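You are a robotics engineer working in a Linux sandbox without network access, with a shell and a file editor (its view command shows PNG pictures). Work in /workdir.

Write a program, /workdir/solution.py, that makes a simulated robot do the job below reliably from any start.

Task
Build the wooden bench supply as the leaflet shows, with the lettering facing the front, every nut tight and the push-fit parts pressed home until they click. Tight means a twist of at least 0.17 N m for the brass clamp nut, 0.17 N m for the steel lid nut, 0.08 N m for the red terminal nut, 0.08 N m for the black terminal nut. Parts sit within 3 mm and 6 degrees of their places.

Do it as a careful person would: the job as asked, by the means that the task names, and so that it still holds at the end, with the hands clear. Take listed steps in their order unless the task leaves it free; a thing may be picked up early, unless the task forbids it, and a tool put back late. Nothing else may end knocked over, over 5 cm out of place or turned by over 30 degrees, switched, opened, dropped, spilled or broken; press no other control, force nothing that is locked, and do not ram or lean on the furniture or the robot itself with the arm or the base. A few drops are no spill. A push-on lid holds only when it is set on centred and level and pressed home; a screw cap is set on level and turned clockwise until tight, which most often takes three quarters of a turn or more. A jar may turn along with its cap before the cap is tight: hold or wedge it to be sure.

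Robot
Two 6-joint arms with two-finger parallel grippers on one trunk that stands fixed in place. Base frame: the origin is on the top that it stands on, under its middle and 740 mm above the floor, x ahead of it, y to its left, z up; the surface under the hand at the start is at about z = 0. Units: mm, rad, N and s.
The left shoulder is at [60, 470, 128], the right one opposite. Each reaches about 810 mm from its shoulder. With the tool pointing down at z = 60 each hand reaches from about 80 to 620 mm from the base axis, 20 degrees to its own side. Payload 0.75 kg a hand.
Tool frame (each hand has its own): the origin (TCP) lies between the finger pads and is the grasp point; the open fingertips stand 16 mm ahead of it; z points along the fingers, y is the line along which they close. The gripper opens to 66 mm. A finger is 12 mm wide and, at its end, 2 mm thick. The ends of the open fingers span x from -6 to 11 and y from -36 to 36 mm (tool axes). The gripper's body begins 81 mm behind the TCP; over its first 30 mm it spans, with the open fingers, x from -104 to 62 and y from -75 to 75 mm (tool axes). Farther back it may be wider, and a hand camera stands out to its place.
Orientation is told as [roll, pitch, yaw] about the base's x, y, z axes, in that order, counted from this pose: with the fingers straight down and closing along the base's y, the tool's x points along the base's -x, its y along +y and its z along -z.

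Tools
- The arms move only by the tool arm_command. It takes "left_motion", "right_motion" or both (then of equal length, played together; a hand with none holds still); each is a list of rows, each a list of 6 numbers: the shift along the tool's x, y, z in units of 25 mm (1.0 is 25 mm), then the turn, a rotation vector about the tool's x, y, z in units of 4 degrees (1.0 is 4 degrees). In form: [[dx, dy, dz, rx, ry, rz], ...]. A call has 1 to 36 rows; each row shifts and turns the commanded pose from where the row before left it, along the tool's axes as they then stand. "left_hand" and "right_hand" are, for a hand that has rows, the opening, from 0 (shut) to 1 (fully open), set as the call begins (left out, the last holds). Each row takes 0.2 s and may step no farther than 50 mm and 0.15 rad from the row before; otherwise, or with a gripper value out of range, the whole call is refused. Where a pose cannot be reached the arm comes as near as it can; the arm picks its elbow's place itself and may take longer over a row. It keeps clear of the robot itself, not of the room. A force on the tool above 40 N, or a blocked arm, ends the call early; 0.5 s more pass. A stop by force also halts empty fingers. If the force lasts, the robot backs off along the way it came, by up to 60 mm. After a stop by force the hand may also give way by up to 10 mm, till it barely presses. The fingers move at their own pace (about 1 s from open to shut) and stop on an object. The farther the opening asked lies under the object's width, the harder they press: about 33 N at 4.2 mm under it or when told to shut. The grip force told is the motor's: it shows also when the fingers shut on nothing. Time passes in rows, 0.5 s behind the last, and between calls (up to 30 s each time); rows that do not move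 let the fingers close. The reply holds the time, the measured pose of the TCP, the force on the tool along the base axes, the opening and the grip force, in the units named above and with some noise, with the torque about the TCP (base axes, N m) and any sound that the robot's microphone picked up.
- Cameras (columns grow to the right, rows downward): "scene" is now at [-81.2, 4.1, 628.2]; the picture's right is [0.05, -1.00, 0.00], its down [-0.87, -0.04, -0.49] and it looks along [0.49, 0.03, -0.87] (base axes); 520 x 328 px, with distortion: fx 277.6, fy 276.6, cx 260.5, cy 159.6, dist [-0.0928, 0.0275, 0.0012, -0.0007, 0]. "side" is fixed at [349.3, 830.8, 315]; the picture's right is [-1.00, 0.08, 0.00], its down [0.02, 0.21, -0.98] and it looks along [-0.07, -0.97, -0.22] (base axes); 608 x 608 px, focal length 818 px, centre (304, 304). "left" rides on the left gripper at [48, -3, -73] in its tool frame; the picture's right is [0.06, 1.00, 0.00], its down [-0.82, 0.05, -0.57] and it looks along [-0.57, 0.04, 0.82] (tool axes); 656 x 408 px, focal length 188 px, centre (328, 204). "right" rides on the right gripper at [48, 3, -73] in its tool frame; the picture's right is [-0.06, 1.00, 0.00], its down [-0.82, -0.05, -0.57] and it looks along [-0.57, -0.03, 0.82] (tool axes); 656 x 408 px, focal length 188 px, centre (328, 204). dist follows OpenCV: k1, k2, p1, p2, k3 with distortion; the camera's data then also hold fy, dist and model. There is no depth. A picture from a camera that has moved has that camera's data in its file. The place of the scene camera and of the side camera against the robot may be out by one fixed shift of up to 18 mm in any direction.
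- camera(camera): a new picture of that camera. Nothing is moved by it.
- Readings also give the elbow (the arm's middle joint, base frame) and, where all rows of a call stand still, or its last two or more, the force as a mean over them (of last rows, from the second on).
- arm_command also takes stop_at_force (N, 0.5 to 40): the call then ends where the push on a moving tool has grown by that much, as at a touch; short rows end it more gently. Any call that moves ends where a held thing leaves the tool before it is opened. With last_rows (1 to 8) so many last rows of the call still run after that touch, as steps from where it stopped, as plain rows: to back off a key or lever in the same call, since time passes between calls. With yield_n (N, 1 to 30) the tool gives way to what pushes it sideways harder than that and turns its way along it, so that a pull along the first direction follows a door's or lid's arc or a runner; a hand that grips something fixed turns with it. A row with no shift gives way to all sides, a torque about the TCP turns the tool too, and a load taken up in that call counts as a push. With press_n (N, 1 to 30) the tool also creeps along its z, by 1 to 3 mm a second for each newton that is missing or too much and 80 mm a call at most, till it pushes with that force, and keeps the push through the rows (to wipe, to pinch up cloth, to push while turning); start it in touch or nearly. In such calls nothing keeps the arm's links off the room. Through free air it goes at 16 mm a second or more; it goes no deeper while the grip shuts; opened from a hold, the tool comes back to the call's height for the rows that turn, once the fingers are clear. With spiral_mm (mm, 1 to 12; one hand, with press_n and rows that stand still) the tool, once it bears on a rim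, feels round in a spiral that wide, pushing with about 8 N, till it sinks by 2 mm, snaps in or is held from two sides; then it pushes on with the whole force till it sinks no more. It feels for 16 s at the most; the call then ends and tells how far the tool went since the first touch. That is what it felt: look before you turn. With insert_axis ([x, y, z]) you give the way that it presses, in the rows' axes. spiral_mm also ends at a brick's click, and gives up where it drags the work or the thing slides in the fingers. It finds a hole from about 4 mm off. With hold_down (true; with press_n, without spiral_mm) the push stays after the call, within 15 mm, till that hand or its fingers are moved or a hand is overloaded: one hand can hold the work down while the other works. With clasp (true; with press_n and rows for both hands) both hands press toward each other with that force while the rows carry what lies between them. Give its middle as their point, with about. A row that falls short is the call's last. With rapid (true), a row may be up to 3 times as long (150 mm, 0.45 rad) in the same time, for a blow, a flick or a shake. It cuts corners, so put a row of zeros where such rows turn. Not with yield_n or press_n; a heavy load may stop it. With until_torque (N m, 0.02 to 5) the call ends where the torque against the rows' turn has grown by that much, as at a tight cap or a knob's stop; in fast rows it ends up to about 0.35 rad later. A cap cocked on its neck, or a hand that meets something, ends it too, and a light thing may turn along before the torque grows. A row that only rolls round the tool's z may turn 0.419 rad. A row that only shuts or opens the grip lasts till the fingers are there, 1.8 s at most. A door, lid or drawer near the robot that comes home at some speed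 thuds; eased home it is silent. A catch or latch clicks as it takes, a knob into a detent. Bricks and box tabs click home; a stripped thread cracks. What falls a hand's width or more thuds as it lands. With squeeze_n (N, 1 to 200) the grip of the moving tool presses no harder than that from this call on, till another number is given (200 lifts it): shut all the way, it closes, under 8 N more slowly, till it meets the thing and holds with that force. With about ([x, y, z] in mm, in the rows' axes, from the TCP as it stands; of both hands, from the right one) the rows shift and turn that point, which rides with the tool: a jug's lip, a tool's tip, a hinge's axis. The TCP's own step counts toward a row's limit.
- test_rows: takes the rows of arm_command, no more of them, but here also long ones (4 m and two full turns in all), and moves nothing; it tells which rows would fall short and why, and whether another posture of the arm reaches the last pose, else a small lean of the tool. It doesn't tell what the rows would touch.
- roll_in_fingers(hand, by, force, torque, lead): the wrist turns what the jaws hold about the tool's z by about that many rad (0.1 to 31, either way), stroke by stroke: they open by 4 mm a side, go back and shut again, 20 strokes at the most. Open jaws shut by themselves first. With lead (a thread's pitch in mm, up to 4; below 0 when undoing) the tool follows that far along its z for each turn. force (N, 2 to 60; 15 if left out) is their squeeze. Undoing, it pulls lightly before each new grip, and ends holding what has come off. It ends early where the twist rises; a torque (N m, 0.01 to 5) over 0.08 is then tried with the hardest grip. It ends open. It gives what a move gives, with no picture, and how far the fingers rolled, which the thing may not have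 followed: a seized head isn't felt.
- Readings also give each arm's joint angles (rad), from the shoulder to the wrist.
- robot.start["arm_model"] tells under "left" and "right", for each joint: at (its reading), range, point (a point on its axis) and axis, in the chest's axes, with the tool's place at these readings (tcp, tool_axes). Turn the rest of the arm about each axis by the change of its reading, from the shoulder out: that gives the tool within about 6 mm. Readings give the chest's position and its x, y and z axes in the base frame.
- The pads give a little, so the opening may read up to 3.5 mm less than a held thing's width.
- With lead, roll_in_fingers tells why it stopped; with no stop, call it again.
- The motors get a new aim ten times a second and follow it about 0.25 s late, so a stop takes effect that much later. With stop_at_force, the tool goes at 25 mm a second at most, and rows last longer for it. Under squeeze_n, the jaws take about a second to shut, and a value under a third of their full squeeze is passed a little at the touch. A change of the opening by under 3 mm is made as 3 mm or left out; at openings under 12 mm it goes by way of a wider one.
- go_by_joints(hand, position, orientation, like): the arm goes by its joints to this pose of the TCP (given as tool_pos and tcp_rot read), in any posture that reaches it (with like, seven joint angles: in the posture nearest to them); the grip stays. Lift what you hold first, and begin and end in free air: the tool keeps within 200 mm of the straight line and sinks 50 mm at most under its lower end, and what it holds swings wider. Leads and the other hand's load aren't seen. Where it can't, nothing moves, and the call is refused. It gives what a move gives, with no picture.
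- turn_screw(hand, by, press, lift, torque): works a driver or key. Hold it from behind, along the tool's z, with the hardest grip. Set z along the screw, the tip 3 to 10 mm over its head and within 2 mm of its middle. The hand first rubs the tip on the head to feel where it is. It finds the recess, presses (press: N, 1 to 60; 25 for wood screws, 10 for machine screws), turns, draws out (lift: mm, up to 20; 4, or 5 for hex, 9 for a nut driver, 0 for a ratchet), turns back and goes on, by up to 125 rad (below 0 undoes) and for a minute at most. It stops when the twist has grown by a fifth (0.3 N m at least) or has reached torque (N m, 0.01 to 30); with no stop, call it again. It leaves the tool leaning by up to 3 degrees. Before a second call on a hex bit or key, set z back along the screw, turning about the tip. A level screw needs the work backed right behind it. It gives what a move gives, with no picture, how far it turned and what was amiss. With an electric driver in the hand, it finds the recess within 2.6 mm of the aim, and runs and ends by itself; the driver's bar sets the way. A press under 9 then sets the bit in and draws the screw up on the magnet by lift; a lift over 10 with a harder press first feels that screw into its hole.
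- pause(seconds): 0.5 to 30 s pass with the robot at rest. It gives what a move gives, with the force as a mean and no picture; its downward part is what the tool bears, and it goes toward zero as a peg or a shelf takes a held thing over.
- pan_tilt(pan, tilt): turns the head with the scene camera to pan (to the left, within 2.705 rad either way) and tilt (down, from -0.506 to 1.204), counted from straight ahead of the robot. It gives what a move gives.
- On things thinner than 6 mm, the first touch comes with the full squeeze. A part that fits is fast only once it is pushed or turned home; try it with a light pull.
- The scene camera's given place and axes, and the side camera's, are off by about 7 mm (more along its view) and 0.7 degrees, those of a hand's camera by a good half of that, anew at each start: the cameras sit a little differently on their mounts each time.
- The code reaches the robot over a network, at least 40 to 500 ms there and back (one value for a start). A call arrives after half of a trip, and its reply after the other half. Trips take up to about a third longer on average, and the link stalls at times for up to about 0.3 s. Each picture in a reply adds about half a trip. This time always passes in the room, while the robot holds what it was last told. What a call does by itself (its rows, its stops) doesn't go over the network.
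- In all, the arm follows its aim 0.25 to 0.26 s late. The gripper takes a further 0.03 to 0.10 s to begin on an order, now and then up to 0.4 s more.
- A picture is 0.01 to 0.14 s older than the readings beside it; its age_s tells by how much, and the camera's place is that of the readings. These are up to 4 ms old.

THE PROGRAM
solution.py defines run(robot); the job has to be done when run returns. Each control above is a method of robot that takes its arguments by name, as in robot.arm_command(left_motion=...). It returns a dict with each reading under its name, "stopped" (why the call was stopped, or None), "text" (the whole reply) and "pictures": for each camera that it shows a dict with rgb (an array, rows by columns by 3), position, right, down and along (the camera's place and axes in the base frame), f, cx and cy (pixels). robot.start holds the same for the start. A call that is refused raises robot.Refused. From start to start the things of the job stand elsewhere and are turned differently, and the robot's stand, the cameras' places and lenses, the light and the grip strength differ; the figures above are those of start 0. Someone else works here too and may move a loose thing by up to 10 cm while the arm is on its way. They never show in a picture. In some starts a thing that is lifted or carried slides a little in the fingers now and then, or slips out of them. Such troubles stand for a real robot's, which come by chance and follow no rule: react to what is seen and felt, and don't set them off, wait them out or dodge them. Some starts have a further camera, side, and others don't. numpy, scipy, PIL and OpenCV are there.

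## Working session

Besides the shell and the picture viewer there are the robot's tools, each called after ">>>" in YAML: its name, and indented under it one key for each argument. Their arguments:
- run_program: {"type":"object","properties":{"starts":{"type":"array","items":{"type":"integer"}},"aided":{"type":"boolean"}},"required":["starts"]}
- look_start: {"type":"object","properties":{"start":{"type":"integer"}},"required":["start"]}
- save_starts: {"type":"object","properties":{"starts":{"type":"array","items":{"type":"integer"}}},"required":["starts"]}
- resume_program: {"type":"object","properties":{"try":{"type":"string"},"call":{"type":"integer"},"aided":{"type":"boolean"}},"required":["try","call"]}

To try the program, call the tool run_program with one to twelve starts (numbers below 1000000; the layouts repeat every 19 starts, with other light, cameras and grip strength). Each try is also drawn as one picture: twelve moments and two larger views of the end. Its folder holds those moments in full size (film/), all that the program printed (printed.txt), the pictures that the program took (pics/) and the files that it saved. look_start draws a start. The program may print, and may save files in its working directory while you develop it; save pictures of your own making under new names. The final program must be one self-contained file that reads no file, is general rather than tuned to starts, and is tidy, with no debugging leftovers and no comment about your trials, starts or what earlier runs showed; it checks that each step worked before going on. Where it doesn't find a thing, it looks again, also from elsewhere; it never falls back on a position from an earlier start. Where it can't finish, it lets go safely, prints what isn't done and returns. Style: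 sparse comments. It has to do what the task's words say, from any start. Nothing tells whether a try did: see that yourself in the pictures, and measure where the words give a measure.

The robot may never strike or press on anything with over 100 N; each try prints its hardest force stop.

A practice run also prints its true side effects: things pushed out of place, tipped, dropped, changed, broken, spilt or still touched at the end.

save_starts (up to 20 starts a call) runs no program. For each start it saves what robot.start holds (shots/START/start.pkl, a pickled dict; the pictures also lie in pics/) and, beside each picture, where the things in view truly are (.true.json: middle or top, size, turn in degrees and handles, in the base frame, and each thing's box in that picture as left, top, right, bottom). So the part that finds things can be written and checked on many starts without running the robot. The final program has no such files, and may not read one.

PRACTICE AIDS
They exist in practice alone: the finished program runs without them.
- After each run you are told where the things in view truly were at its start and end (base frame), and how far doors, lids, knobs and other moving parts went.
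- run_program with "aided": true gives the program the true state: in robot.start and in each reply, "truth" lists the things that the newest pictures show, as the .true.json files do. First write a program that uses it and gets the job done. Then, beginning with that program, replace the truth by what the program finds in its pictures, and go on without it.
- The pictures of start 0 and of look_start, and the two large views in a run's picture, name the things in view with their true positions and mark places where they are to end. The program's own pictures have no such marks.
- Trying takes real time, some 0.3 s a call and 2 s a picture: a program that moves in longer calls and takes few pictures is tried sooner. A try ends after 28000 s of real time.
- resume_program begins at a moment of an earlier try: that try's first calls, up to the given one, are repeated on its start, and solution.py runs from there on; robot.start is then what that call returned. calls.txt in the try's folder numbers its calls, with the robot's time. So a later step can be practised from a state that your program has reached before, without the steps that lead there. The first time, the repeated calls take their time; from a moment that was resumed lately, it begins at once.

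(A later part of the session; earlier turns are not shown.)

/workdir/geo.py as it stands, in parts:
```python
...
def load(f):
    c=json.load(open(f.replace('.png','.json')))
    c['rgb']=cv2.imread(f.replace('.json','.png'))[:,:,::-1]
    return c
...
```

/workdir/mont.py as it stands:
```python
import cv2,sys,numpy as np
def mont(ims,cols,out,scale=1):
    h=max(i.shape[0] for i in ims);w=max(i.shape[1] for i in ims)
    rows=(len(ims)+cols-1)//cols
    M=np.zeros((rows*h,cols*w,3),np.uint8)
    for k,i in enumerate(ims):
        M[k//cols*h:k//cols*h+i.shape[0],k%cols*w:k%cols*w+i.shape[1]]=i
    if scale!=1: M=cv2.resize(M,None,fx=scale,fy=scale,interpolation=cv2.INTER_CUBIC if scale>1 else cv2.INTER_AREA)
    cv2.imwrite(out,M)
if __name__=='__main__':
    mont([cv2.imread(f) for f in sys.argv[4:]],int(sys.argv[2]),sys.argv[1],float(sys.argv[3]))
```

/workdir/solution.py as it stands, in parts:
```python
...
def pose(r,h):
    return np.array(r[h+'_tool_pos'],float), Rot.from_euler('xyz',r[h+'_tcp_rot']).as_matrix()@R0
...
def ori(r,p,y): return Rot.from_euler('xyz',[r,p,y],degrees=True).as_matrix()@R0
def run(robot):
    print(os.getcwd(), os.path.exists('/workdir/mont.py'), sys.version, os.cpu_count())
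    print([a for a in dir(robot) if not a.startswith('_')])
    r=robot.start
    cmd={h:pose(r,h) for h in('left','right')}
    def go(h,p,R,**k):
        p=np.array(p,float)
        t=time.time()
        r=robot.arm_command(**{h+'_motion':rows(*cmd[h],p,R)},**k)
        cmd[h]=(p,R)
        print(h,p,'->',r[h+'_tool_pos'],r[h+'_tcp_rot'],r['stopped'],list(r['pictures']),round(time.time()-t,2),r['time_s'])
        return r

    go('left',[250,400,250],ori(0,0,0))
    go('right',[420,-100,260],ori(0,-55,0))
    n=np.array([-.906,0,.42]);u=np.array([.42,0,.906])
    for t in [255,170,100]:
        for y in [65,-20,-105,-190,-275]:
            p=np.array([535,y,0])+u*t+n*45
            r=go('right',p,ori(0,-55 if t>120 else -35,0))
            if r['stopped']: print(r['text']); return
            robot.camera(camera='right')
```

```bash
cd /workdir; python3 - <<'E'
s=open('solution.py').read()
s=s[:s.index("    go('left',[250,400")]
s+='''
    go('left',[250,400,250],ori(0,0,0))
    go('right',[420,-200,260],ori(0,-60,0))
    O=np.array([544,111,0.]);a=np.array([-25,-420,0.]);a/=np.linalg.norm(a);u=np.array([128,-7,254.]);u/=np.linalg.norm(u);n=np.cross(a,u)
    if n[0]>0:n=-n
    R=np.c_[-u,-a,-n]
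    print(np.linalg.det(R))
    for h,L in [('right',[(375,215),(375,135),(335,55),(190,55)]),('left',[(125,135),(45,135),(45,215),(45,55)])]:
      if h=='left':
        go('right',[420,-200,260],ori(0,-60,0)); go('right',[250,-400,250],ori(0,0,0)); go('left',[420,150,260],ori(0,-60,0))
      for A,T in L:
        Rr=R if T>100 else Rot.from_rotvec(-a*0.3).as_matrix()@R
        p=O+a*A+u*T-Rr@np.array([22,0,30 if T>100 else 40])
        r=go(h,p,Rr)
        if r['stopped']: print(r['text']); return
        if np.linalg.norm(pose(r,h)[0]-p)>15: print(r['text']); cmd[h]=pose(r,h)
        robot.camera(camera=h)
'''
open('solution.py','w').write(s)
E
```

```text
(no output)
```

>>> run_program:
  starts: [0]

```text
start 0: the program ran to its end; ended at 23 s after 21 calls; force stops 0; side effects: none; picture: runs/005_start0/film.png
truly, at the start (base frame, mm): plywood supply case middle [278.0, -5.0, 46.0], turned -94.0 degrees; ring transformer middle [138.0, 317.0, 15.0], turned -79.0 degrees; steel clamp disc middle [223.0, 221.0, 18.0], turned -90.0 degrees; green regulator board middle [450.0, 2.0, 17.0], turned 12.0 degrees; cream front panel middle [433.0, 193.0, 36.0], turned -90.0 degrees; black back panel middle [478.0, 193.0, 36.0], turned -90.0 degrees; plywood supply lid middle [360.0, -185.0, 17.0], turned -91.0 degrees; brass clamp nut middle [314.0, 103.0, 8.0], turned -92.0 degrees; blue smoothing capacitor middle [403.0, 278.0, 11.0], turned 75.0 degrees; finned heat sink middle [303.0, 274.0, 9.0], turned -49.0 degrees; steel lid nut middle [459.0, 71.0, 8.0], turned -81.0 degrees; steel lid nut middle [416.0, -30.0, 8.0], turned -125.0 degrees; black panel voltmeter middle [363.0, -355.0, 12.0], turned -114.0 degrees; red rocker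 switch middle [273.0, -322.0, 8.0], turned 151.0 degrees; blue charging outlet middle [154.0, -74.0, 8.0], turned -159.0 degrees; white voltage knob middle [150.0, -363.0, 9.0], turned 122.0 degrees
truly, at the end (base frame, mm): plywood supply case middle [278.0, -5.0, 46.0], turned -94.0 degrees; ring transformer middle [138.0, 317.0, 15.0], turned -79.0 degrees; steel clamp disc middle [223.0, 221.0, 18.0], turned -90.0 degrees; green regulator board middle [450.0, 2.0, 17.0], turned 12.0 degrees; cream front panel middle [433.0, 193.0, 36.0], turned -90.0 degrees; black back panel middle [478.0, 193.0, 36.0], turned -90.0 degrees; plywood supply lid middle [360.0, -185.0, 17.0], turned -91.0 degrees; brass clamp nut middle [314.0, 103.0, 8.0], turned -92.0 degrees; blue smoothing capacitor middle [403.0, 278.0, 11.0], turned 75.0 degrees; finned heat sink middle [303.0, 274.0, 9.0], turned -49.0 degrees; steel lid nut middle [459.0, 71.0, 8.0], turned -81.0 degrees; steel lid nut middle [416.0, -30.0, 8.0], turned -125.0 degrees; black panel voltmeter middle [363.0, -355.0, 12.0], turned -114.0 degrees; red rocker switch middle [273.0, -322.0, 8.0], turned 151.0 degrees; blue charging outlet middle [154.0, -74.0, 8.0], turned -159.0 degrees; white voltage knob middle [150.0, -363.0, 9.0], turned 122.0 degrees
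/workdir/runs/005_start0 True 3.13.15 (main, Aug  5 2026, 12:25:43) [GCC 15.3.0] 2
['Refused', 'start']
left [250. 400. 250.] -> [251.0, 398.4, 250.9] [-0.01, -0.004, 0.005] None [] 0.96 2.2
right [ 420. -200.  260.] -> [418.7, -197.1, 256.0] [0.003, -1.031, -0.002] None [] 0.94 4.4
0.9999952826227877
right [ 601.60635765 -267.57702687  225.09747555] -> [596.9, -269.5, 222.9] [0.012, -1.091, -0.073] None [] 0.69 6.0
right [ 565.61533287 -265.6087677   153.67778575] -> [566.2, -265.8, 159.0] [0.045, -1.103, -0.105] None [] 0.45 7.2
right [ 535.34993966 -223.91052092   92.70522343] -> [534.4, -226.0, 93.5] [0.007, -0.801, -0.068] None [] 0.53 8.5
right [543.96564246 -79.16671392  92.70522343] -> [543.0, -81.0, 93.0] [0.005, -0.798, -0.065] None [] 0.61 10.0
right [ 420. -200.  260.] -> [422.3, -201.3, 257.4] [0.007, -1.038, -0.014] None [] 0.91 12.4
right [ 250. -400.  250.] -> [251.5, -401.4, 249.5] [0.014, -0.011, -0.002] None [] 1.0 14.6
left [420. 150. 260.] -> [416.3, 156.9, 258.8] [0.003, -1.037, 0.0] None [] 0.9 16.8
left [580.46999287 -16.05047977 153.67778575] -> [577.3, -16.9, 150.2] [0.004, -1.094, -0.063] None [] 0.82 18.8
left [585.22348407  63.80817237 153.67778575] -> [585.4, 62.4, 139.2] [0.023, -1.08, -0.075] None [] 0.53 20.1
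left [621.21450885  61.8399132  225.09747555] -> [619.2, 61.9, 223.0] [-0.01, -1.094, -0.049] None [] 0.51 21.4
left [552.58134526  65.57709309  92.70522343] -> [553.9, 67.5, 81.0] [0.021, -0.791, -0.072] None [] 0.77 23.1
```

```bash
cd /workdir; python3 - <<'E'
import cv2,glob
from mont import mont
fs=sorted(glob.glob('runs/005_start0/pics/*t.png'))[2:]
print(fs)
mont([cv2.imread(f)[::-1,::-1][170:,200:460] for f in fs],4,'v/a.png',2)
E
```

```text
['runs/005_start0/pics/005_right.png', 'runs/005_start0/pics/007_right.png', 'runs/005_start0/pics/009_right.png', 'runs/005_start0/pics/011_right.png', 'runs/005_start0/pics/018_left.png', 'runs/005_start0/pics/020_left.png', 'runs/005_start0/pics/022_left.png', 'runs/005_start0/pics/024_left.png']
```

View /workdir/v/a.png

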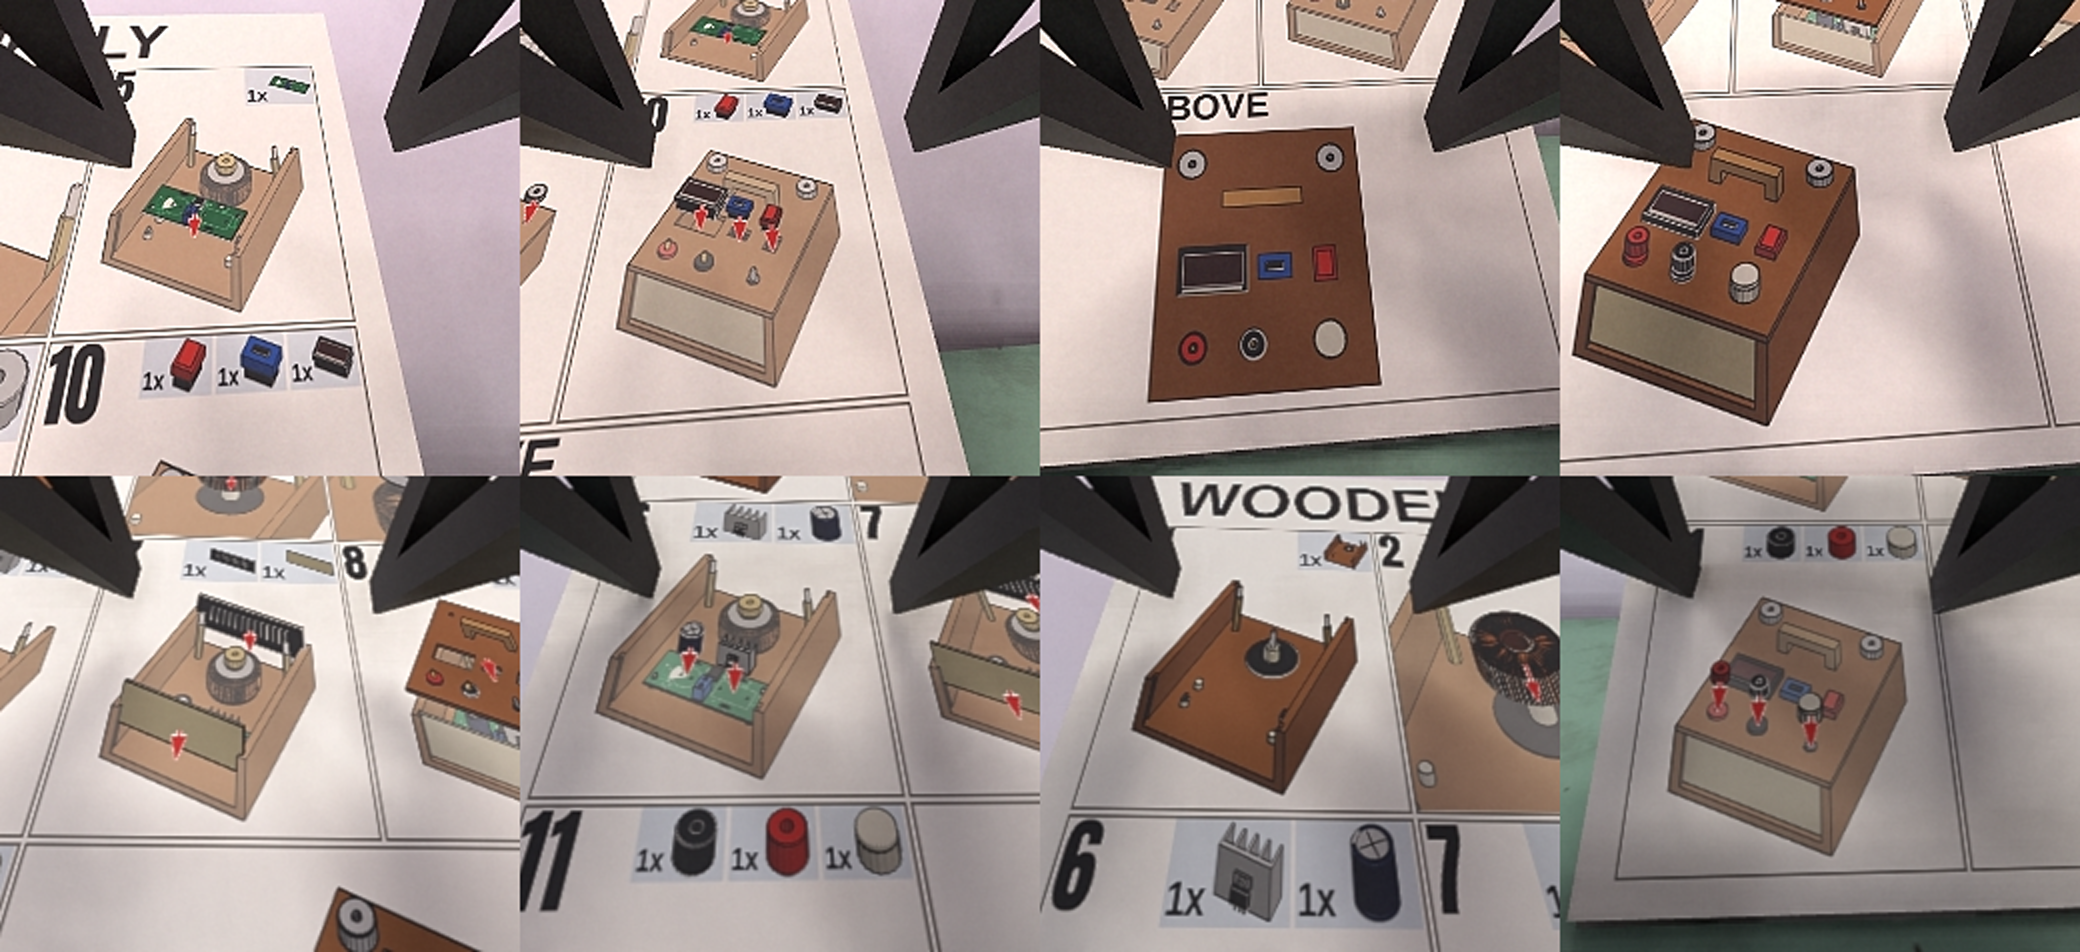

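```bash
cd /workdir; pip list 2>/dev/null | head -40; which gcc cc g++
cat > xlib.py <<'E'
import numpy as np, time, os, sys, pickle
from scipy.spatial.transform import Rotation as Rot
R0=np.diag([-1.,1,-1])
np.set_printoptions(precision=2,suppress=True,linewidth=160)
def pose(r,h):
    return np.array(r[h+'_tool_pos'],float), Rot.from_euler('xyz',r[h+'_tcp_rot']).as_matrix()@R0
def rows(p0,Ra,p1,Rb,step=40,astep=0.14):
    rv=Rot.from_matrix(Ra.T@Rb).as_rotvec()
    n=int(max(1,np.ceil(np.linalg.norm(p1-p0)/step),np.ceil(np.linalg.norm(rv)/astep)))
    out=[];R=Ra
    for i in range(n):
        out.append(list(R.T@(p1-p0)/n/25)+list(rv/n/np.radians(4)))
        R=R@Rot.from_rotvec(rv/n).as_matrix()
    return out
def ori(r,p,y): return Rot.from_euler('xyz',[r,p,y],degrees=True).as_matrix()@R0
SH={'left':np.array([60,470,128.]),'right':np.array([60,-470,128.])}
def reach(h,p,R): return np.linalg.norm(np.array(p)-200*R[:,2]-SH[h])
class X:
    def __init__(s,robot):
        s.robot=robot;s.r=robot.start;s.cmd={h:pose(s.r,h) for h in('left','right')};s.shots=[]
    def go(s,h,p,R,**k):
        p=np.array(p,float)
        if reach(h,p,R)>598: print('unreachable',h,p); return None
        r=s.r=s.robot.arm_command(**{h+'_motion':rows(*s.cmd[h],p,R)},**k)
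        s.cmd[h]=(p,R)
        if r['stopped'] or np.linalg.norm(pose(r,h)[0]-p)>20:
            print(h,p,r['text']); s.cmd[h]=pose(r,h)
        return r
    def shot(s,h,tag=''):
        s.r=r=s.robot.pause(seconds=0.5)
        c=s.robot.camera(camera=h)
        s.shots.append(dict(tag=tag,h=h,pic=c['pictures'][h],r={k:v for k,v in r.items() if k not in('pictures','truth')},truth=c.get('truth')))
    def save(s): pickle.dump(s.shots,open('shots.pkl','wb'))
E
cat > solution.py <<'E'
import sys; sys.path.insert(0,'/workdir')
from xlib import *
def run(robot):
    x=X(robot)
    T={t['name']:np.array(t['centre']) for t in robot.start['truth']}
    x.go('right',[250,-400,250],ori(0,0,0))
    def around(h,name,c,zmin,yaws,pitch=0,d=30):
        for yw in yaws:
            R=ori(0,pitch,yw)
            p=np.array(c,float)-R@np.array([15,0,d]); p[2]=max(p[2],zmin)
            if reach(h,p,R)>595: continue
            q=x.cmd[h][0].copy()
            if np.linalg.norm((q-p)[:2])>60:
                x.go(h,[q[0],q[1],max(q[2],140)],x.cmd[h][1]); x.go(h,[p[0],p[1],max(p[2],140)],R)
            x.go(h,p,R); x.shot(h,name)
    Y=[0,-60,-120,-170,60]
    around('left','case',[278,-5,40],125,[0,-50,-100,-150,50],d=60)
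    around('left','ring',T['ring transformer'],60,[0,-90],pitch=-10)
    around('left','disc',T['steel clamp disc'],50,[0,-90])
    around('left','sink',T['finned heat sink'],45,Y)
    around('left','cap',T['blue smoothing capacitor'],90,Y)
    around('left','brass',T['brass clamp nut'],95,[0])
    around('left','board',T['green regulator board'],110,[0,-60,-90],pitch=-10)
    x.go('left',[250,400,250],ori(0,0,0))
    Y=[0,60,120,170,-60]
    around('right','lid',T['plywood supply lid'],65,Y,d=50)
    around('right','volt',T['black panel voltmeter'],50,Y)
    around('right','switch',T['red rocker switch'],45,Y)
    around('right','knob',T['white voltage knob']+[20,0,0],45,[0,90])
    around('right','outlet',T['blue charging outlet'],45,[0,60,120])
    around('right','red',[175,-185,8],45,[0,90])
    around('right','case',[278,-5,40],125,[0,50,100,150],d=60)
    x.save()
    h='right'
    x.go(h,[278,-50,140],ori(0,0,0))
    for ax in range(3):
        for sg in(1,-1):
            out=[]
            for i in range(8):
                p=x.cmd[h][0].copy();p[ax]+=sg*1
                r=x.go(h,p,ori(0,0,0)); out.append(np.r_[pose(r,h)[0]-p,np.degrees(r[h+'_tcp_rot']),r[h+'_ft_force']])
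            print(ax,sg);print(np.array(out))
    for i in range(5):
        r=robot.pause(seconds=2);print(pose(r,h)[0]-p,np.degrees(r[h+'_tcp_rot']),r[h+'_ft_force'])
E
```

```text
which: no gcc in (/usr/local/sbin:/usr/local/bin:/usr/sbin:/usr/bin:/sbin:/bin)
which: no cc in (/usr/local/sbin:/usr/local/bin:/usr/sbin:/usr/bin:/sbin:/bin)
which: no g++ in (/usr/local/sbin:/usr/local/bin:/usr/sbin:/usr/bin:/sbin:/bin)
```

>>> run_program:
  starts: [0]
  aided: true

```text
start 0: the program ran to its end; ended at 257 s after 230 calls; force stops 0; side effects: none; picture: runs/006_start0/film.png
truly, at the start (base frame, mm): plywood supply case middle [278.0, -5.0, 46.0], turned -94.0 degrees; ring transformer middle [138.0, 317.0, 15.0], turned -79.0 degrees; steel clamp disc middle [223.0, 221.0, 18.0], turned -90.0 degrees; green regulator board middle [450.0, 2.0, 17.0], turned 12.0 degrees; cream front panel middle [433.0, 193.0, 36.0], turned -90.0 degrees; black back panel middle [478.0, 193.0, 36.0], turned -90.0 degrees; plywood supply lid middle [360.0, -185.0, 17.0], turned -91.0 degrees; brass clamp nut middle [314.0, 103.0, 8.0], turned -92.0 degrees; blue smoothing capacitor middle [403.0, 278.0, 11.0], turned 75.0 degrees; finned heat sink middle [303.0, 274.0, 9.0], turned -49.0 degrees; steel lid nut middle [459.0, 71.0, 8.0], turned -81.0 degrees; steel lid nut middle [416.0, -30.0, 8.0], turned -125.0 degrees; black panel voltmeter middle [363.0, -355.0, 12.0], turned -114.0 degrees; red rocker switch middle [273.0, -322.0, 8.0], turned 151.0 degrees; blue charging outlet middle [154.0, -74.0, 8.0], turned -159.0 degrees; white voltage knob middle [150.0, -363.0, 9.0], turned 122.0 degrees
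truly, at the end (base frame, mm): plywood supply case middle [282.0, 21.0, 46.0], turned -108.0 degrees; ring transformer middle [138.0, 317.0, 15.0], turned -79.0 degrees; steel clamp disc middle [223.0, 221.0, 18.0], turned -90.0 degrees; green regulator board middle [450.0, 2.0, 17.0], turned 12.0 degrees; cream front panel middle [433.0, 193.0, 36.0], turned -90.0 degrees; black back panel middle [478.0, 193.0, 36.0], turned -90.0 degrees; plywood supply lid middle [360.0, -185.0, 17.0], turned -91.0 degrees; brass clamp nut middle [314.0, 103.0, 8.0], turned -92.0 degrees; blue smoothing capacitor middle [403.0, 278.0, 11.0], turned 75.0 degrees; finned heat sink middle [303.0, 274.0, 9.0], turned -49.0 degrees; steel lid nut middle [459.0, 71.0, 8.0], turned -81.0 degrees; steel lid nut middle [416.0, -30.0, 8.0], turned -125.0 degrees; black panel voltmeter middle [363.0, -355.0, 12.0], turned -114.0 degrees; red rocker switch middle [273.0, -322.0, 8.0], turned 151.0 degrees; blue charging outlet middle [154.0, -74.0, 8.0], turned -159.0 degrees; white voltage knob middle [150.0, -363.0, 9.0], turned 122.0 degrees
  2.4   -1.2   -0.69   0.     2.06   1.1    3.1    0.8 ]
 [ -7.1    2.5   -1.2   -0.69  -0.11   2.06   1.9    3.7    1.5 ]
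 [ -6.4    1.9   -2.9   -0.8    0.     2.06   2.8    4.4    1.3 ]
 [ -5.5    1.8   -3.    -0.8    0.     2.06   3.3    6.5    1.  ]
 [ -5.7    1.4   -3.9   -0.97   0.11   2.12   3.3    6.4    1.1 ]
 [ -5.6    1.9   -3.9   -0.97   0.11   2.12   4.2    6.4    0.8 ]]
1 1
[[-5.8   0.9  -3.9  -0.97  0.11  2.12  2.    3.3  -0.3 ]
 [-5.9  -0.1  -3.7  -0.97  0.11  2.12  0.3  -0.6  -1.8 ]
 [-6.5  -0.8  -3.6  -0.97  0.11  2.12 -1.3  -2.4  -3.  ]
 [-6.8  -1.7  -2.7  -0.97  0.11  2.12 -1.2  -3.2  -2.3 ]
 [-6.1  -1.   -0.6  -0.63 -0.11  2.01 -2.6  -3.5  -1.4 ]
 [-6.5  -1.8  -0.5  -0.57 -0.11  2.06 -1.1  -3.6  -1.7 ]
 [-7.   -1.6   1.5  -0.52 -0.23  2.06 -2.2  -5.8  -0.9 ]
 [-6.8  -1.8   2.7  -0.29 -0.17  2.01 -2.9  -7.4  -1.7 ]]
1 -1
[[-7.1  -0.6   2.8  -0.29 -0.17  2.01 -2.   -5.5  -1.1 ]
 [-7.    0.7   2.7  -0.29 -0.29  2.01  0.4   0.5   1.1 ]
 [-6.8   1.8   2.4  -0.23 -0.29  2.01  1.6   2.3   1.5 ]
 [-7.5   1.8   0.4  -0.52 -0.06  2.01  1.7   4.3   1.2 ]
 [-7.7   2.5  -0.1  -0.57 -0.06  2.01  2.8   4.4   0.9 ]
 [-8.1   2.6  -2.2  -0.8   0.    2.01  1.7   5.7   1.6 ]
 [-8.1   3.5  -2.2  -0.8   0.    2.01  2.1   5.    0.6 ]
 [-8.8   3.6  -3.9  -0.86  0.11  2.01  3.    5.6   0.5 ]]
2 1
[[-9.    3.2  -5.4  -0.97  0.11  2.01  3.5   6.8   1.2 ]
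 [-9.    3.1  -6.3  -0.97  0.11  2.01  3.1   6.4  -0.1 ]
 [-9.2   2.1  -7.1  -1.2   0.23  2.01  0.9   4.3  -0.9 ]
 [-9.4   1.6  -7.9  -1.32  0.34  2.01  1.2   3.7  -2.3 ]
 [-9.8   1.1  -8.5  -1.49  0.4   2.01 -1.    1.2  -2.  ]
 [-9.8   1.2  -9.2  -1.49  0.4   2.01  0.    1.2  -3.  ]
 [-9.8   0.9  -8.8  -1.49  0.4   2.01  0.3   0.9  -3.4 ]
 [-9.8   0.9  -9.4  -1.49  0.4   2.01  0.3   1.3  -2.1 ]]
2 -1
[[-9.8   0.7  -7.5  -1.49  0.4   2.01  0.4   0.9  -2.  ]
 [-9.5   1.1  -6.2  -1.26  0.29  2.01  1.4   0.4  -1.9 ]
 [-9.3   1.9  -5.2  -1.09  0.23  2.01  1.9   5.2  -0.9 ]
 [-9.2   2.2  -4.1  -0.97  0.17  2.01  0.9   2.7  -0.1 ]
 [-8.9   2.4  -2.7  -0.92  0.11  2.01  0.9   3.4  -0.3 ]
 [-8.4   2.9  -1.8  -0.69  0.    2.01  2.7   5.8   0.6 ]
 [-8.3   3.1  -1.1  -0.69  0.    2.01  1.8   5.3   0.8 ]
 [-8.4   3.   -1.5  -0.69  0.    2.01  2.7   5.6   2.  ]]
[-8.5  2.8 -1.6] [-0.69  0.    2.01] [3.0, 4.5, 0.3]
[-8.5  2.7 -1.6] [-0.69  0.    2.01] [2.5, 4.3, -0.1]
[-8.6  2.5 -1.6] [-0.69  0.    2.01] [1.8, 3.4, 1.2]
[-8.5  2.4 -1.5] [-0.69  0.    2.01] [0.9, 3.2, 1.6]
[-8.5  2.3 -1.4] [-0.69  0.    2.01] [1.5, 4.1, 0.6]
```

```bash
cd /workdir; head -24 runs/006_start0/printed.txt | cut -c1-200; python3 - <<'E'
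import pickle,cv2,numpy as np
from mont import mont
S=pickle.load(open('runs/006_start0/shots.pkl','rb'))
print([(i,s['tag']) for i,s in enumerate(S)])
print(S[0]['truth'][0])
mont([s['pic']['rgb'][::-1,::-1,::-1][120:] for s in S if s['tag']=='case'][:6],2,'v/a.png',1.5)
E
```

```text
left [287.64   6.49 140.  ] time_s: 21.4
left_tool_pos: [275.1, -1.6, 126.6]
left_tcp_rot: [-0.012, -0.028, 2.086]
left_ft_force: [-0.4, -0.9, -2.9]
left_wrist_torque: [-0.05, 0.0, 0.02]
left_finger_gap: 66.0
left_grip_force: 0.1
left_joint angles: [1.147, 0.627, 0.0, 0.977, -0.01, 1.566, -3.053]
left_elbow: [152.3, 265.9, 335.9]
right_tool_pos: [248.8, -400.1, 249.0]
right_tcp_rot: [0.012, 0.0, -0.003]
right_ft_force: [0.9, 2.0, 0.3]
right_wrist_torque: [-0.01, -0.01, -0.07]
right_finger_gap: 66.0
right_grip_force: 0.0
right_joint angles: [0.344, -0.522, 0.0, 1.99, 0.012, 1.67, 0.346]
right_elbow: [-32.0, -503.0, 418.0]
left joints allow a turn about the tool's z of: [0.0, -6.109]
chest position: [0.0, 0.1, 128.1]
chest axes: [[1.0, 0.0, 0.0], [0.0, 1.0, 0.0], [0.0, 0.0, 1.0]]
head pan, tilt: [0.051, 1.056]
left [147.56 317.   140.  ] time_s: 22.2
left_tool_pos: [275.4, -2.1, 130.5]
left_tcp_rot: [-0.012, -0.019, 2.086]
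[(0, 'case'), (1, 'case'), (2, 'case'), (3, 'case'), (4, 'case'), (5, 'ring'), (6, 'ring'), (7, 'disc'), (8, 'disc'), (9, 'sink'), (10, 'sink'), (11, 'sink'), (12, 'sink'), (13, 'sink'), (14, 'cap'), (15, 'cap'), (16, 'cap'), (17, 'cap'), (18, 'cap'), (19, 'brass'), (20, 'lid'), (21, 'lid'), (22, 'lid'), (23, 'lid'), (24, 'lid'), (25, 'volt'), (26, 'volt'), (27, 'volt'), (28, 'volt'), (29, 'volt'), (30, 'switch'), (31, 'switch'), (32, 'switch'), (33, 'switch'), (34, 'switch'), (35, 'knob'), (36, 'knob'), (37, 'outlet'), (38, 'outlet'), (39, 'outlet'), (40, 'red'), (41, 'red'), (42, 'case'), (43, 'case'), (44, 'case'), (45, 'case')]
{'name': 'plywood supply case', 'centre': [278.0, -5.0, 46.0], 'size': [150.0, 170.0, 92.0], 'yaw': -94.0, 'tilt': 0, 'foot_top_z': [0.0, 92.0]}
```

View /workdir/v/a.png

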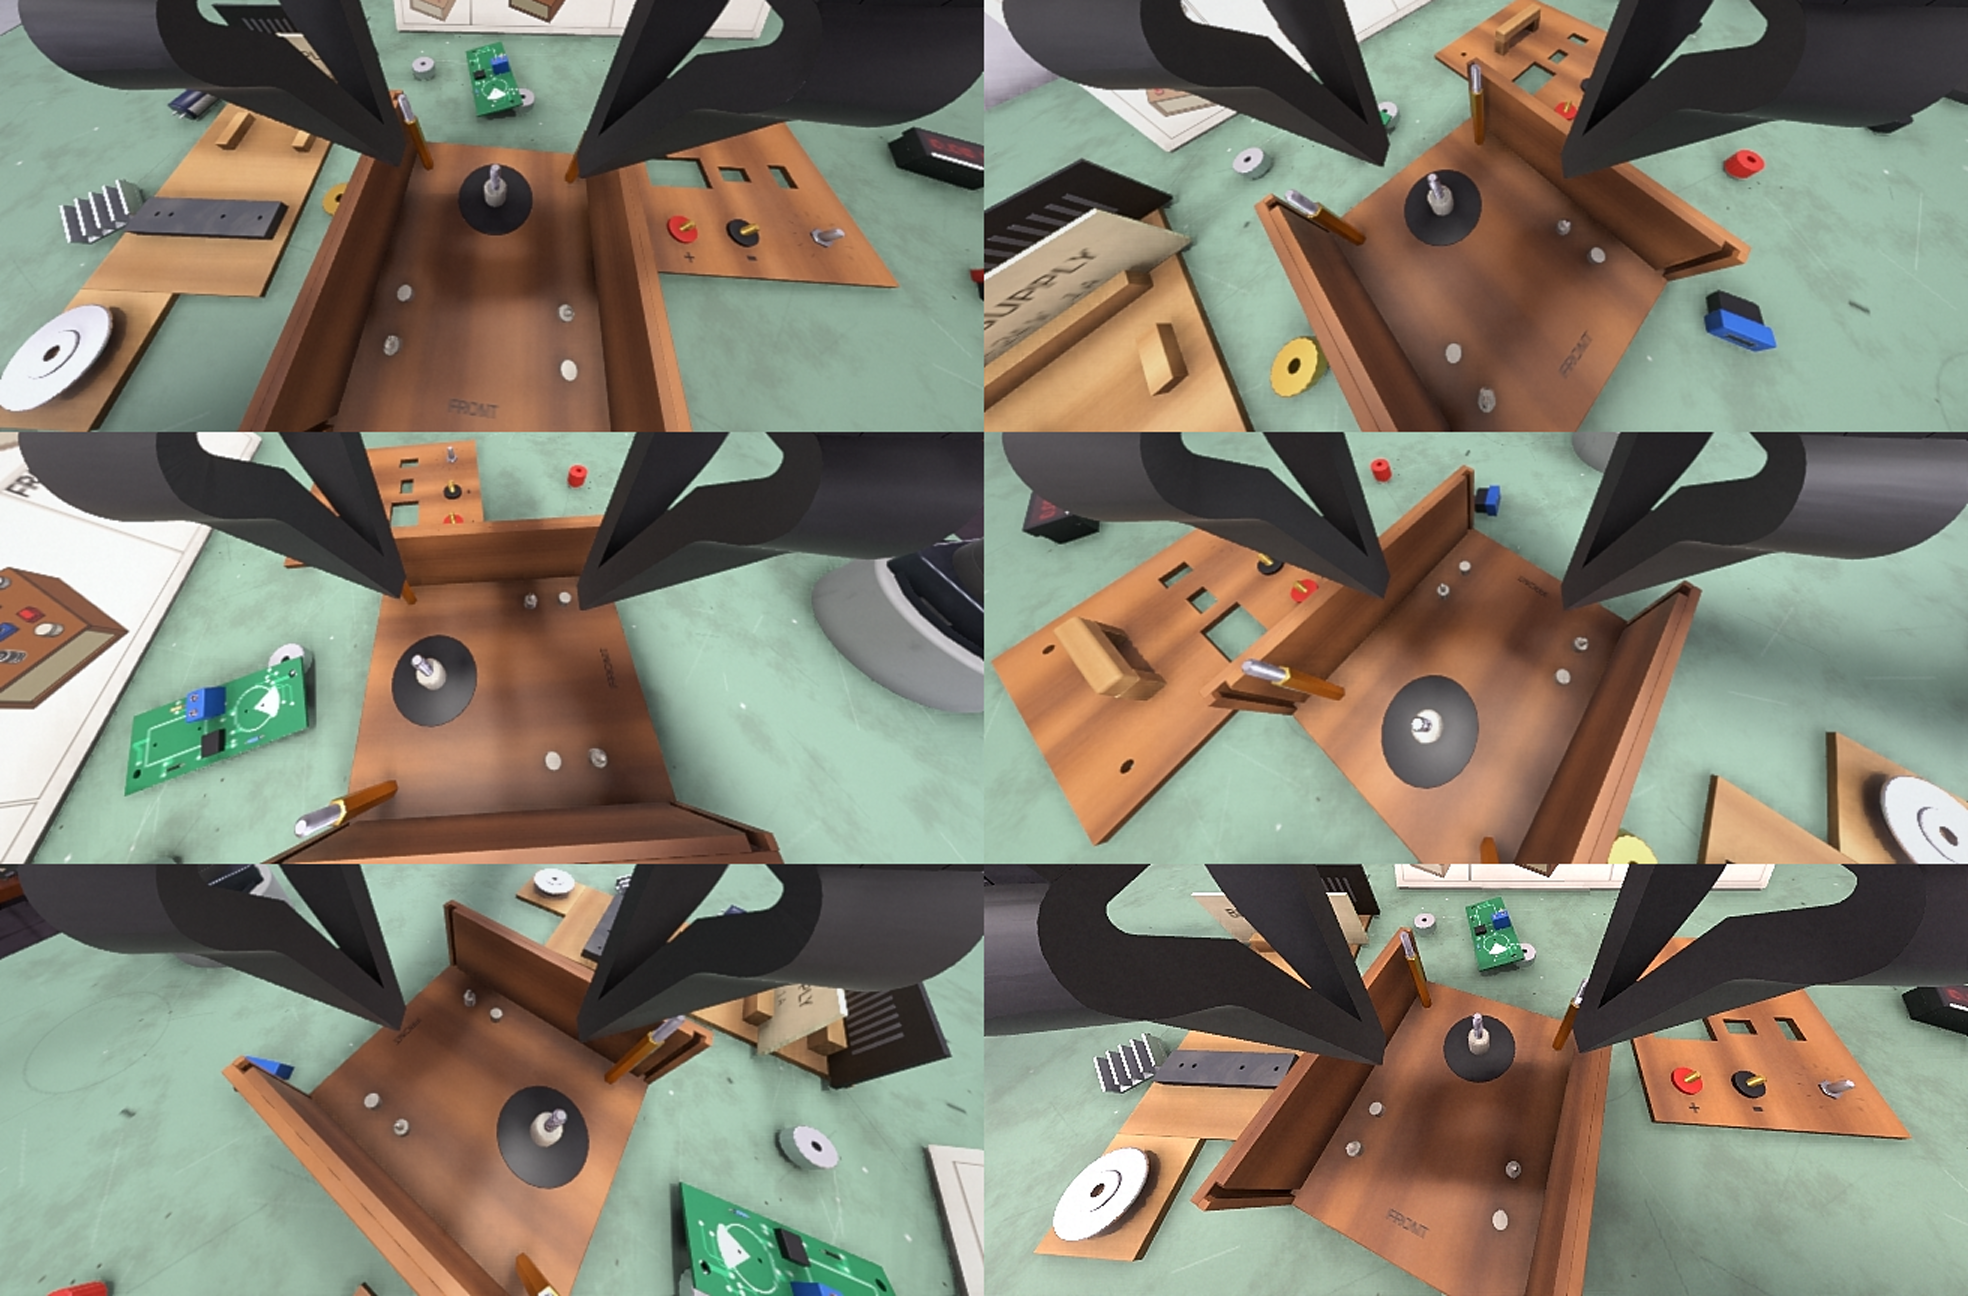

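```bash
cd /workdir; python3 - <<'E'
import pickle,cv2,numpy as np
from mont import mont
S=pickle.load(open('runs/006_start0/shots.pkl','rb'))
ims=[]
for i,s in enumerate(S):
    if s['tag'] in('volt','switch','knob','outlet','red','sink','cap'):
        im=s['pic']['rgb'][::-1,::-1,::-1][225:355,263:393].copy()
        im=cv2.resize(im,None,fx=2.2,fy=2.2,interpolation=cv2.INTER_CUBIC)
        cv2.putText(im,str(i),(5,20),0,.7,(0,255,255),2);ims.append(im)
mont(ims,7,'v/a.png',1)
E
```

```text
(no output)
```

View /workdir/v/a.png

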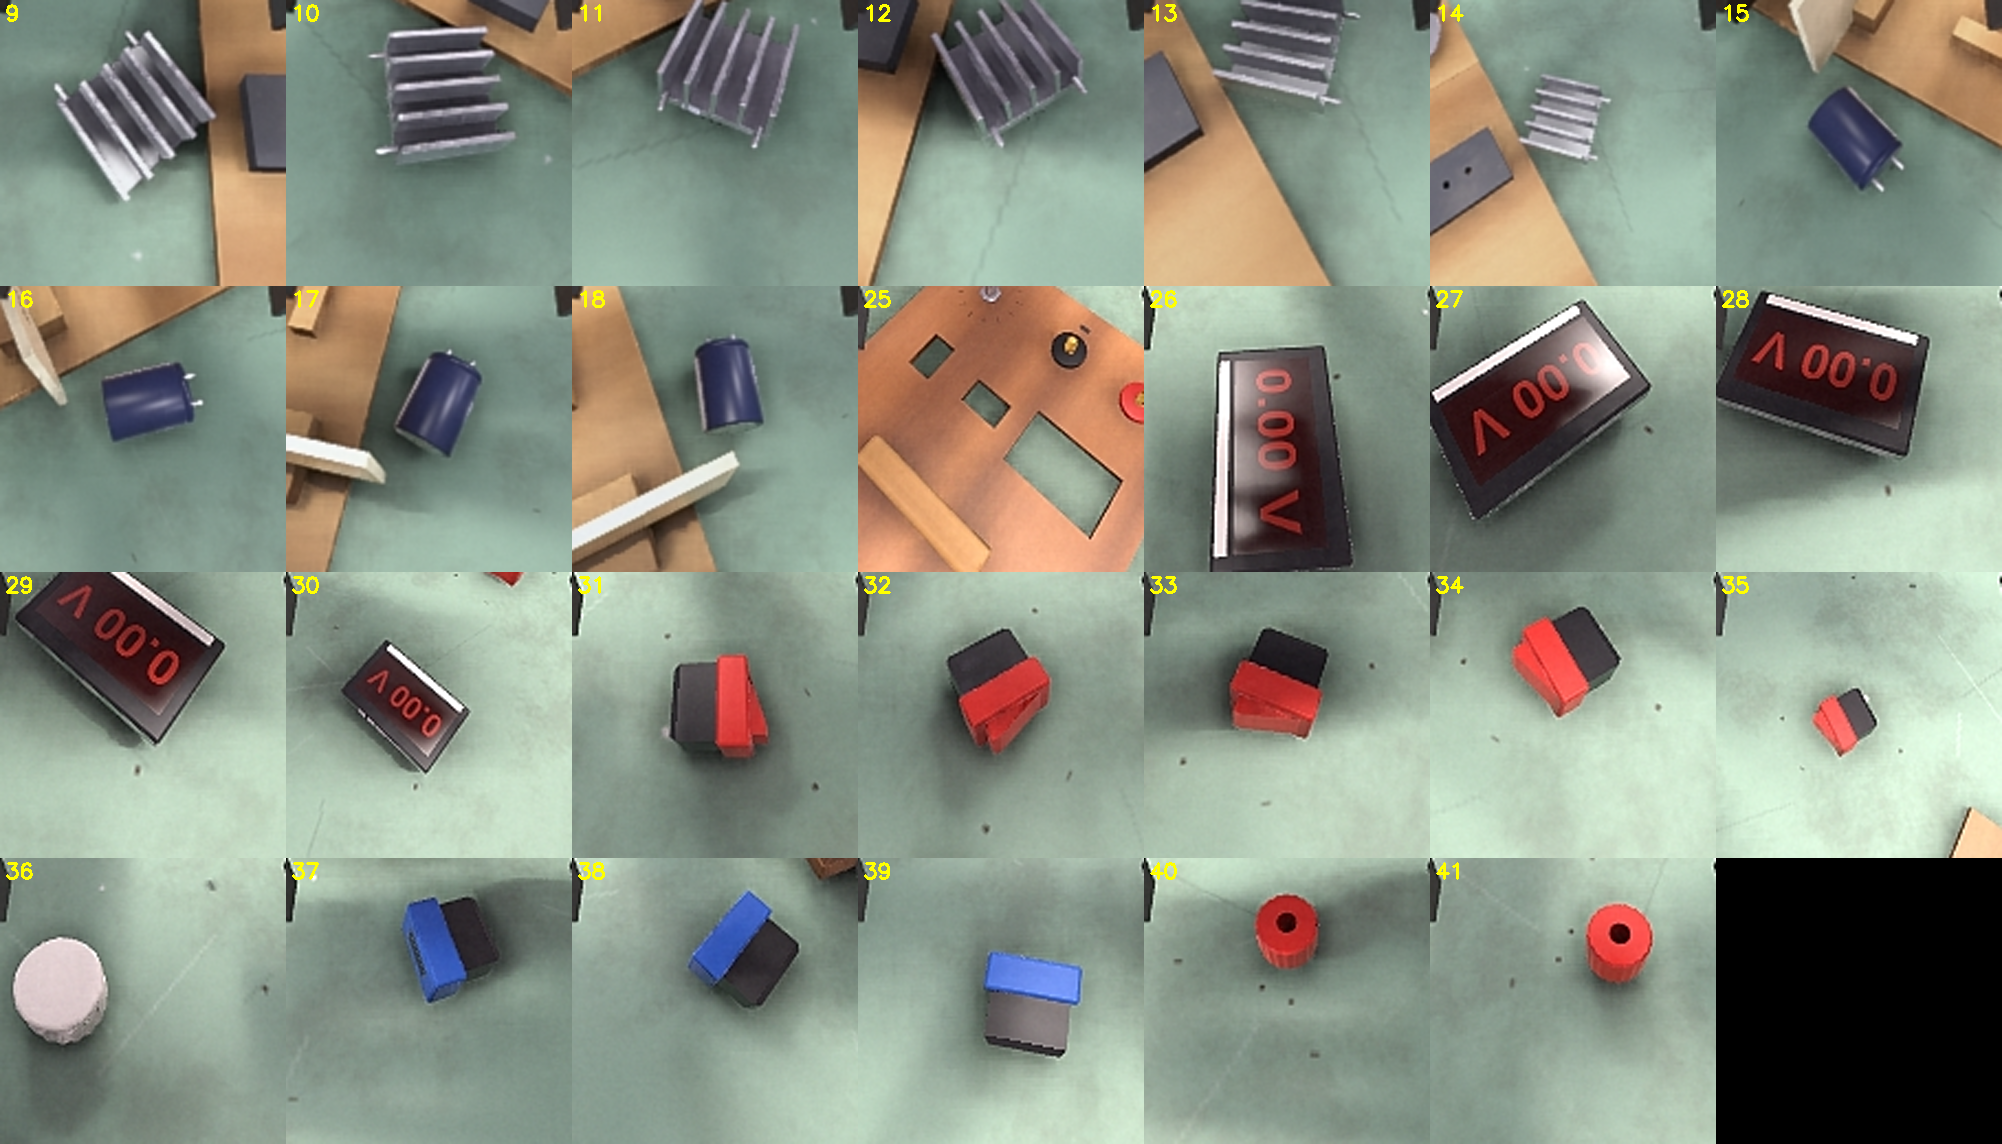

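```bash
cd /workdir; cat > ba0.py <<'E'
import pickle,numpy as np
from scipy.optimize import least_squares
from scipy.spatial.transform import Rotation as Rot
np.set_printoptions(precision=2,suppress=True,linewidth=160)
S=pickle.load(open('runs/006_start0/shots.pkl','rb'))
O=[dict(bolt=(495,170),pad=(495,201),LB=(404,293),LF=(391,345),RB=(566,312),RF=(569,370),ls=(402,96),lp=(428,168),rp=(571,180)),
dict(bolt=(1433,178),pad=(1443,207),LB=(1453,353),LF=(1486,402),RB=(1563,227),RF=(1597,255),ls=(1292,196),rs=(1475,66),wLB=(1256,206),wRF=(1751,252),fRF=(1664,280),lp=(1360,238),rp=(1479,143)),
dict(bolt=(419,662),pad=(434,680),LB=(553,761),LF=(599,758),RB=(531,601),RF=(565,598),ls=(303,829),lp=(391,789)),
dict(bolt=(1419,725),pad=(1430,731),LB=(1563,676),LF=(1581,643),RB=(1443,590),RF=(1465,567),rs=(1250,668),wRB=(1201,693),wRF=(1466,466),wLF=(1701,590),rp=(1338,692),fRF=(1473,529)),
dict(bolt=(557,1117),pad=(543,1137),LB=(496,1014),LF=(469,997),RB=(401,1127),RF=(372,1100),wLB=(714,1040),wLF=(455,901),wRF=(223,1070),lp=(611,1077))]
f=lambda x,y:np.array([655-((x%984+.5)/1.5-.5),407-(120+(y%432+.5)/1.5-.5)])
names=sorted({k for o in O for k in o})
Rc=Rot.from_euler('z',-94,degrees=True).as_matrix();tc=np.array([278,-5,0.])
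def res(x):
    P=dict(zip(names,x[31:].reshape(-1,3)));r=[]
    for i,o in enumerate(O):
        c=S[i]['pic'];R=Rot.from_rotvec(x[6*i+3:6*i+6]/57.3).as_matrix()@np.c_[c['right'],c['down'],c['along']];p=c['position']+x[6*i:6*i+3]
        for k,uv in o.items():
            q=R.T@(Rc@P[k]+tc-p);r+=list(q[:2]/q[2]*c['f']+[c['cx']-.5,c['cy']-.5]-f(*uv))
        r+=list(x[6*i:6*i+6]*.01)
    for k,v in dict(wLB=(-75,85),wRB=(75,85),wLF=(-75,-85),wRF=(75,-85)).items(): r+=list(P[k][:2]-v)+[P[k][2]-x[30]]
    r+=[P['ls'][2]-92,P['rs'][2]-92]
    return np.array(r)
x=np.r_[np.zeros(30),66,np.tile([0,0,20.],len(names))]
s=least_squares(res,x);x=s.x
print(np.sqrt(np.mean(s.fun**2)));print(x[:30].reshape(5,6),x[30])
for n,p in zip(names,x[31:].reshape(-1,3)):print(n,p)
for i in range(5):print(S[i]['r']['left_joint angles'],S[i]['r']['left_tool_pos'])
E
python3 ba0.py
```

```text
0.3760458309456778
[[-15.99  -4.    -2.44   1.52  -4.36  -0.74]
 [ -6.44   3.02   0.96   0.61  -2.02  -0.68]
 [ -4.19   2.36   2.35   1.15  -2.76  -0.67]
 [  2.02  -0.72   3.44   1.15  -2.21  -1.17]
 [  1.53  -5.27   1.88   0.51  -1.81  -0.2 ]] 67.07258023436187
LB [-45.1  -23.51  18.57]
LF [-44.95 -47.25  18.45]
RB [ 45.24 -22.87  17.97]
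RF [ 45.48 -46.51  18.26]
bolt [-0.22 41.41 53.6 ]
fRF [ 63.8  -80.22  13.46]
lp [-52.92  59.79  16.91]
ls [-53.79  58.69  91.87]
pad [-0.43 43.84  5.03]
rp [53.37 61.14 13.46]
rs [51.19 60.86 92.13]
wLB [-75.2   85.15  67.03]
wLF [-74.55 -84.94  67.2 ]
wRB [75.01 85.07 67.11]
wRF [ 74.73 -85.28  66.94]
[1.115, 0.644, 0.0, 0.93, -0.003, 1.555, 1.112] [294.1, -5.8, 131.0]
[1.129, 0.691, 0.0, 0.866, -0.005, 1.587, 0.264] [290.3, -14.6, 125.4]
[1.152, 0.691, 0.0, 0.874, -0.007, 1.583, -0.581] [278.8, -18.9, 122.4]
[1.168, 0.654, 0.0, 0.965, -0.01, 1.543, -1.44] [268.4, -12.4, 115.8]
[1.147, 0.628, 0.0, 1.009, -0.01, 1.522, -3.053] [275.8, -3.3, 116.3]
```

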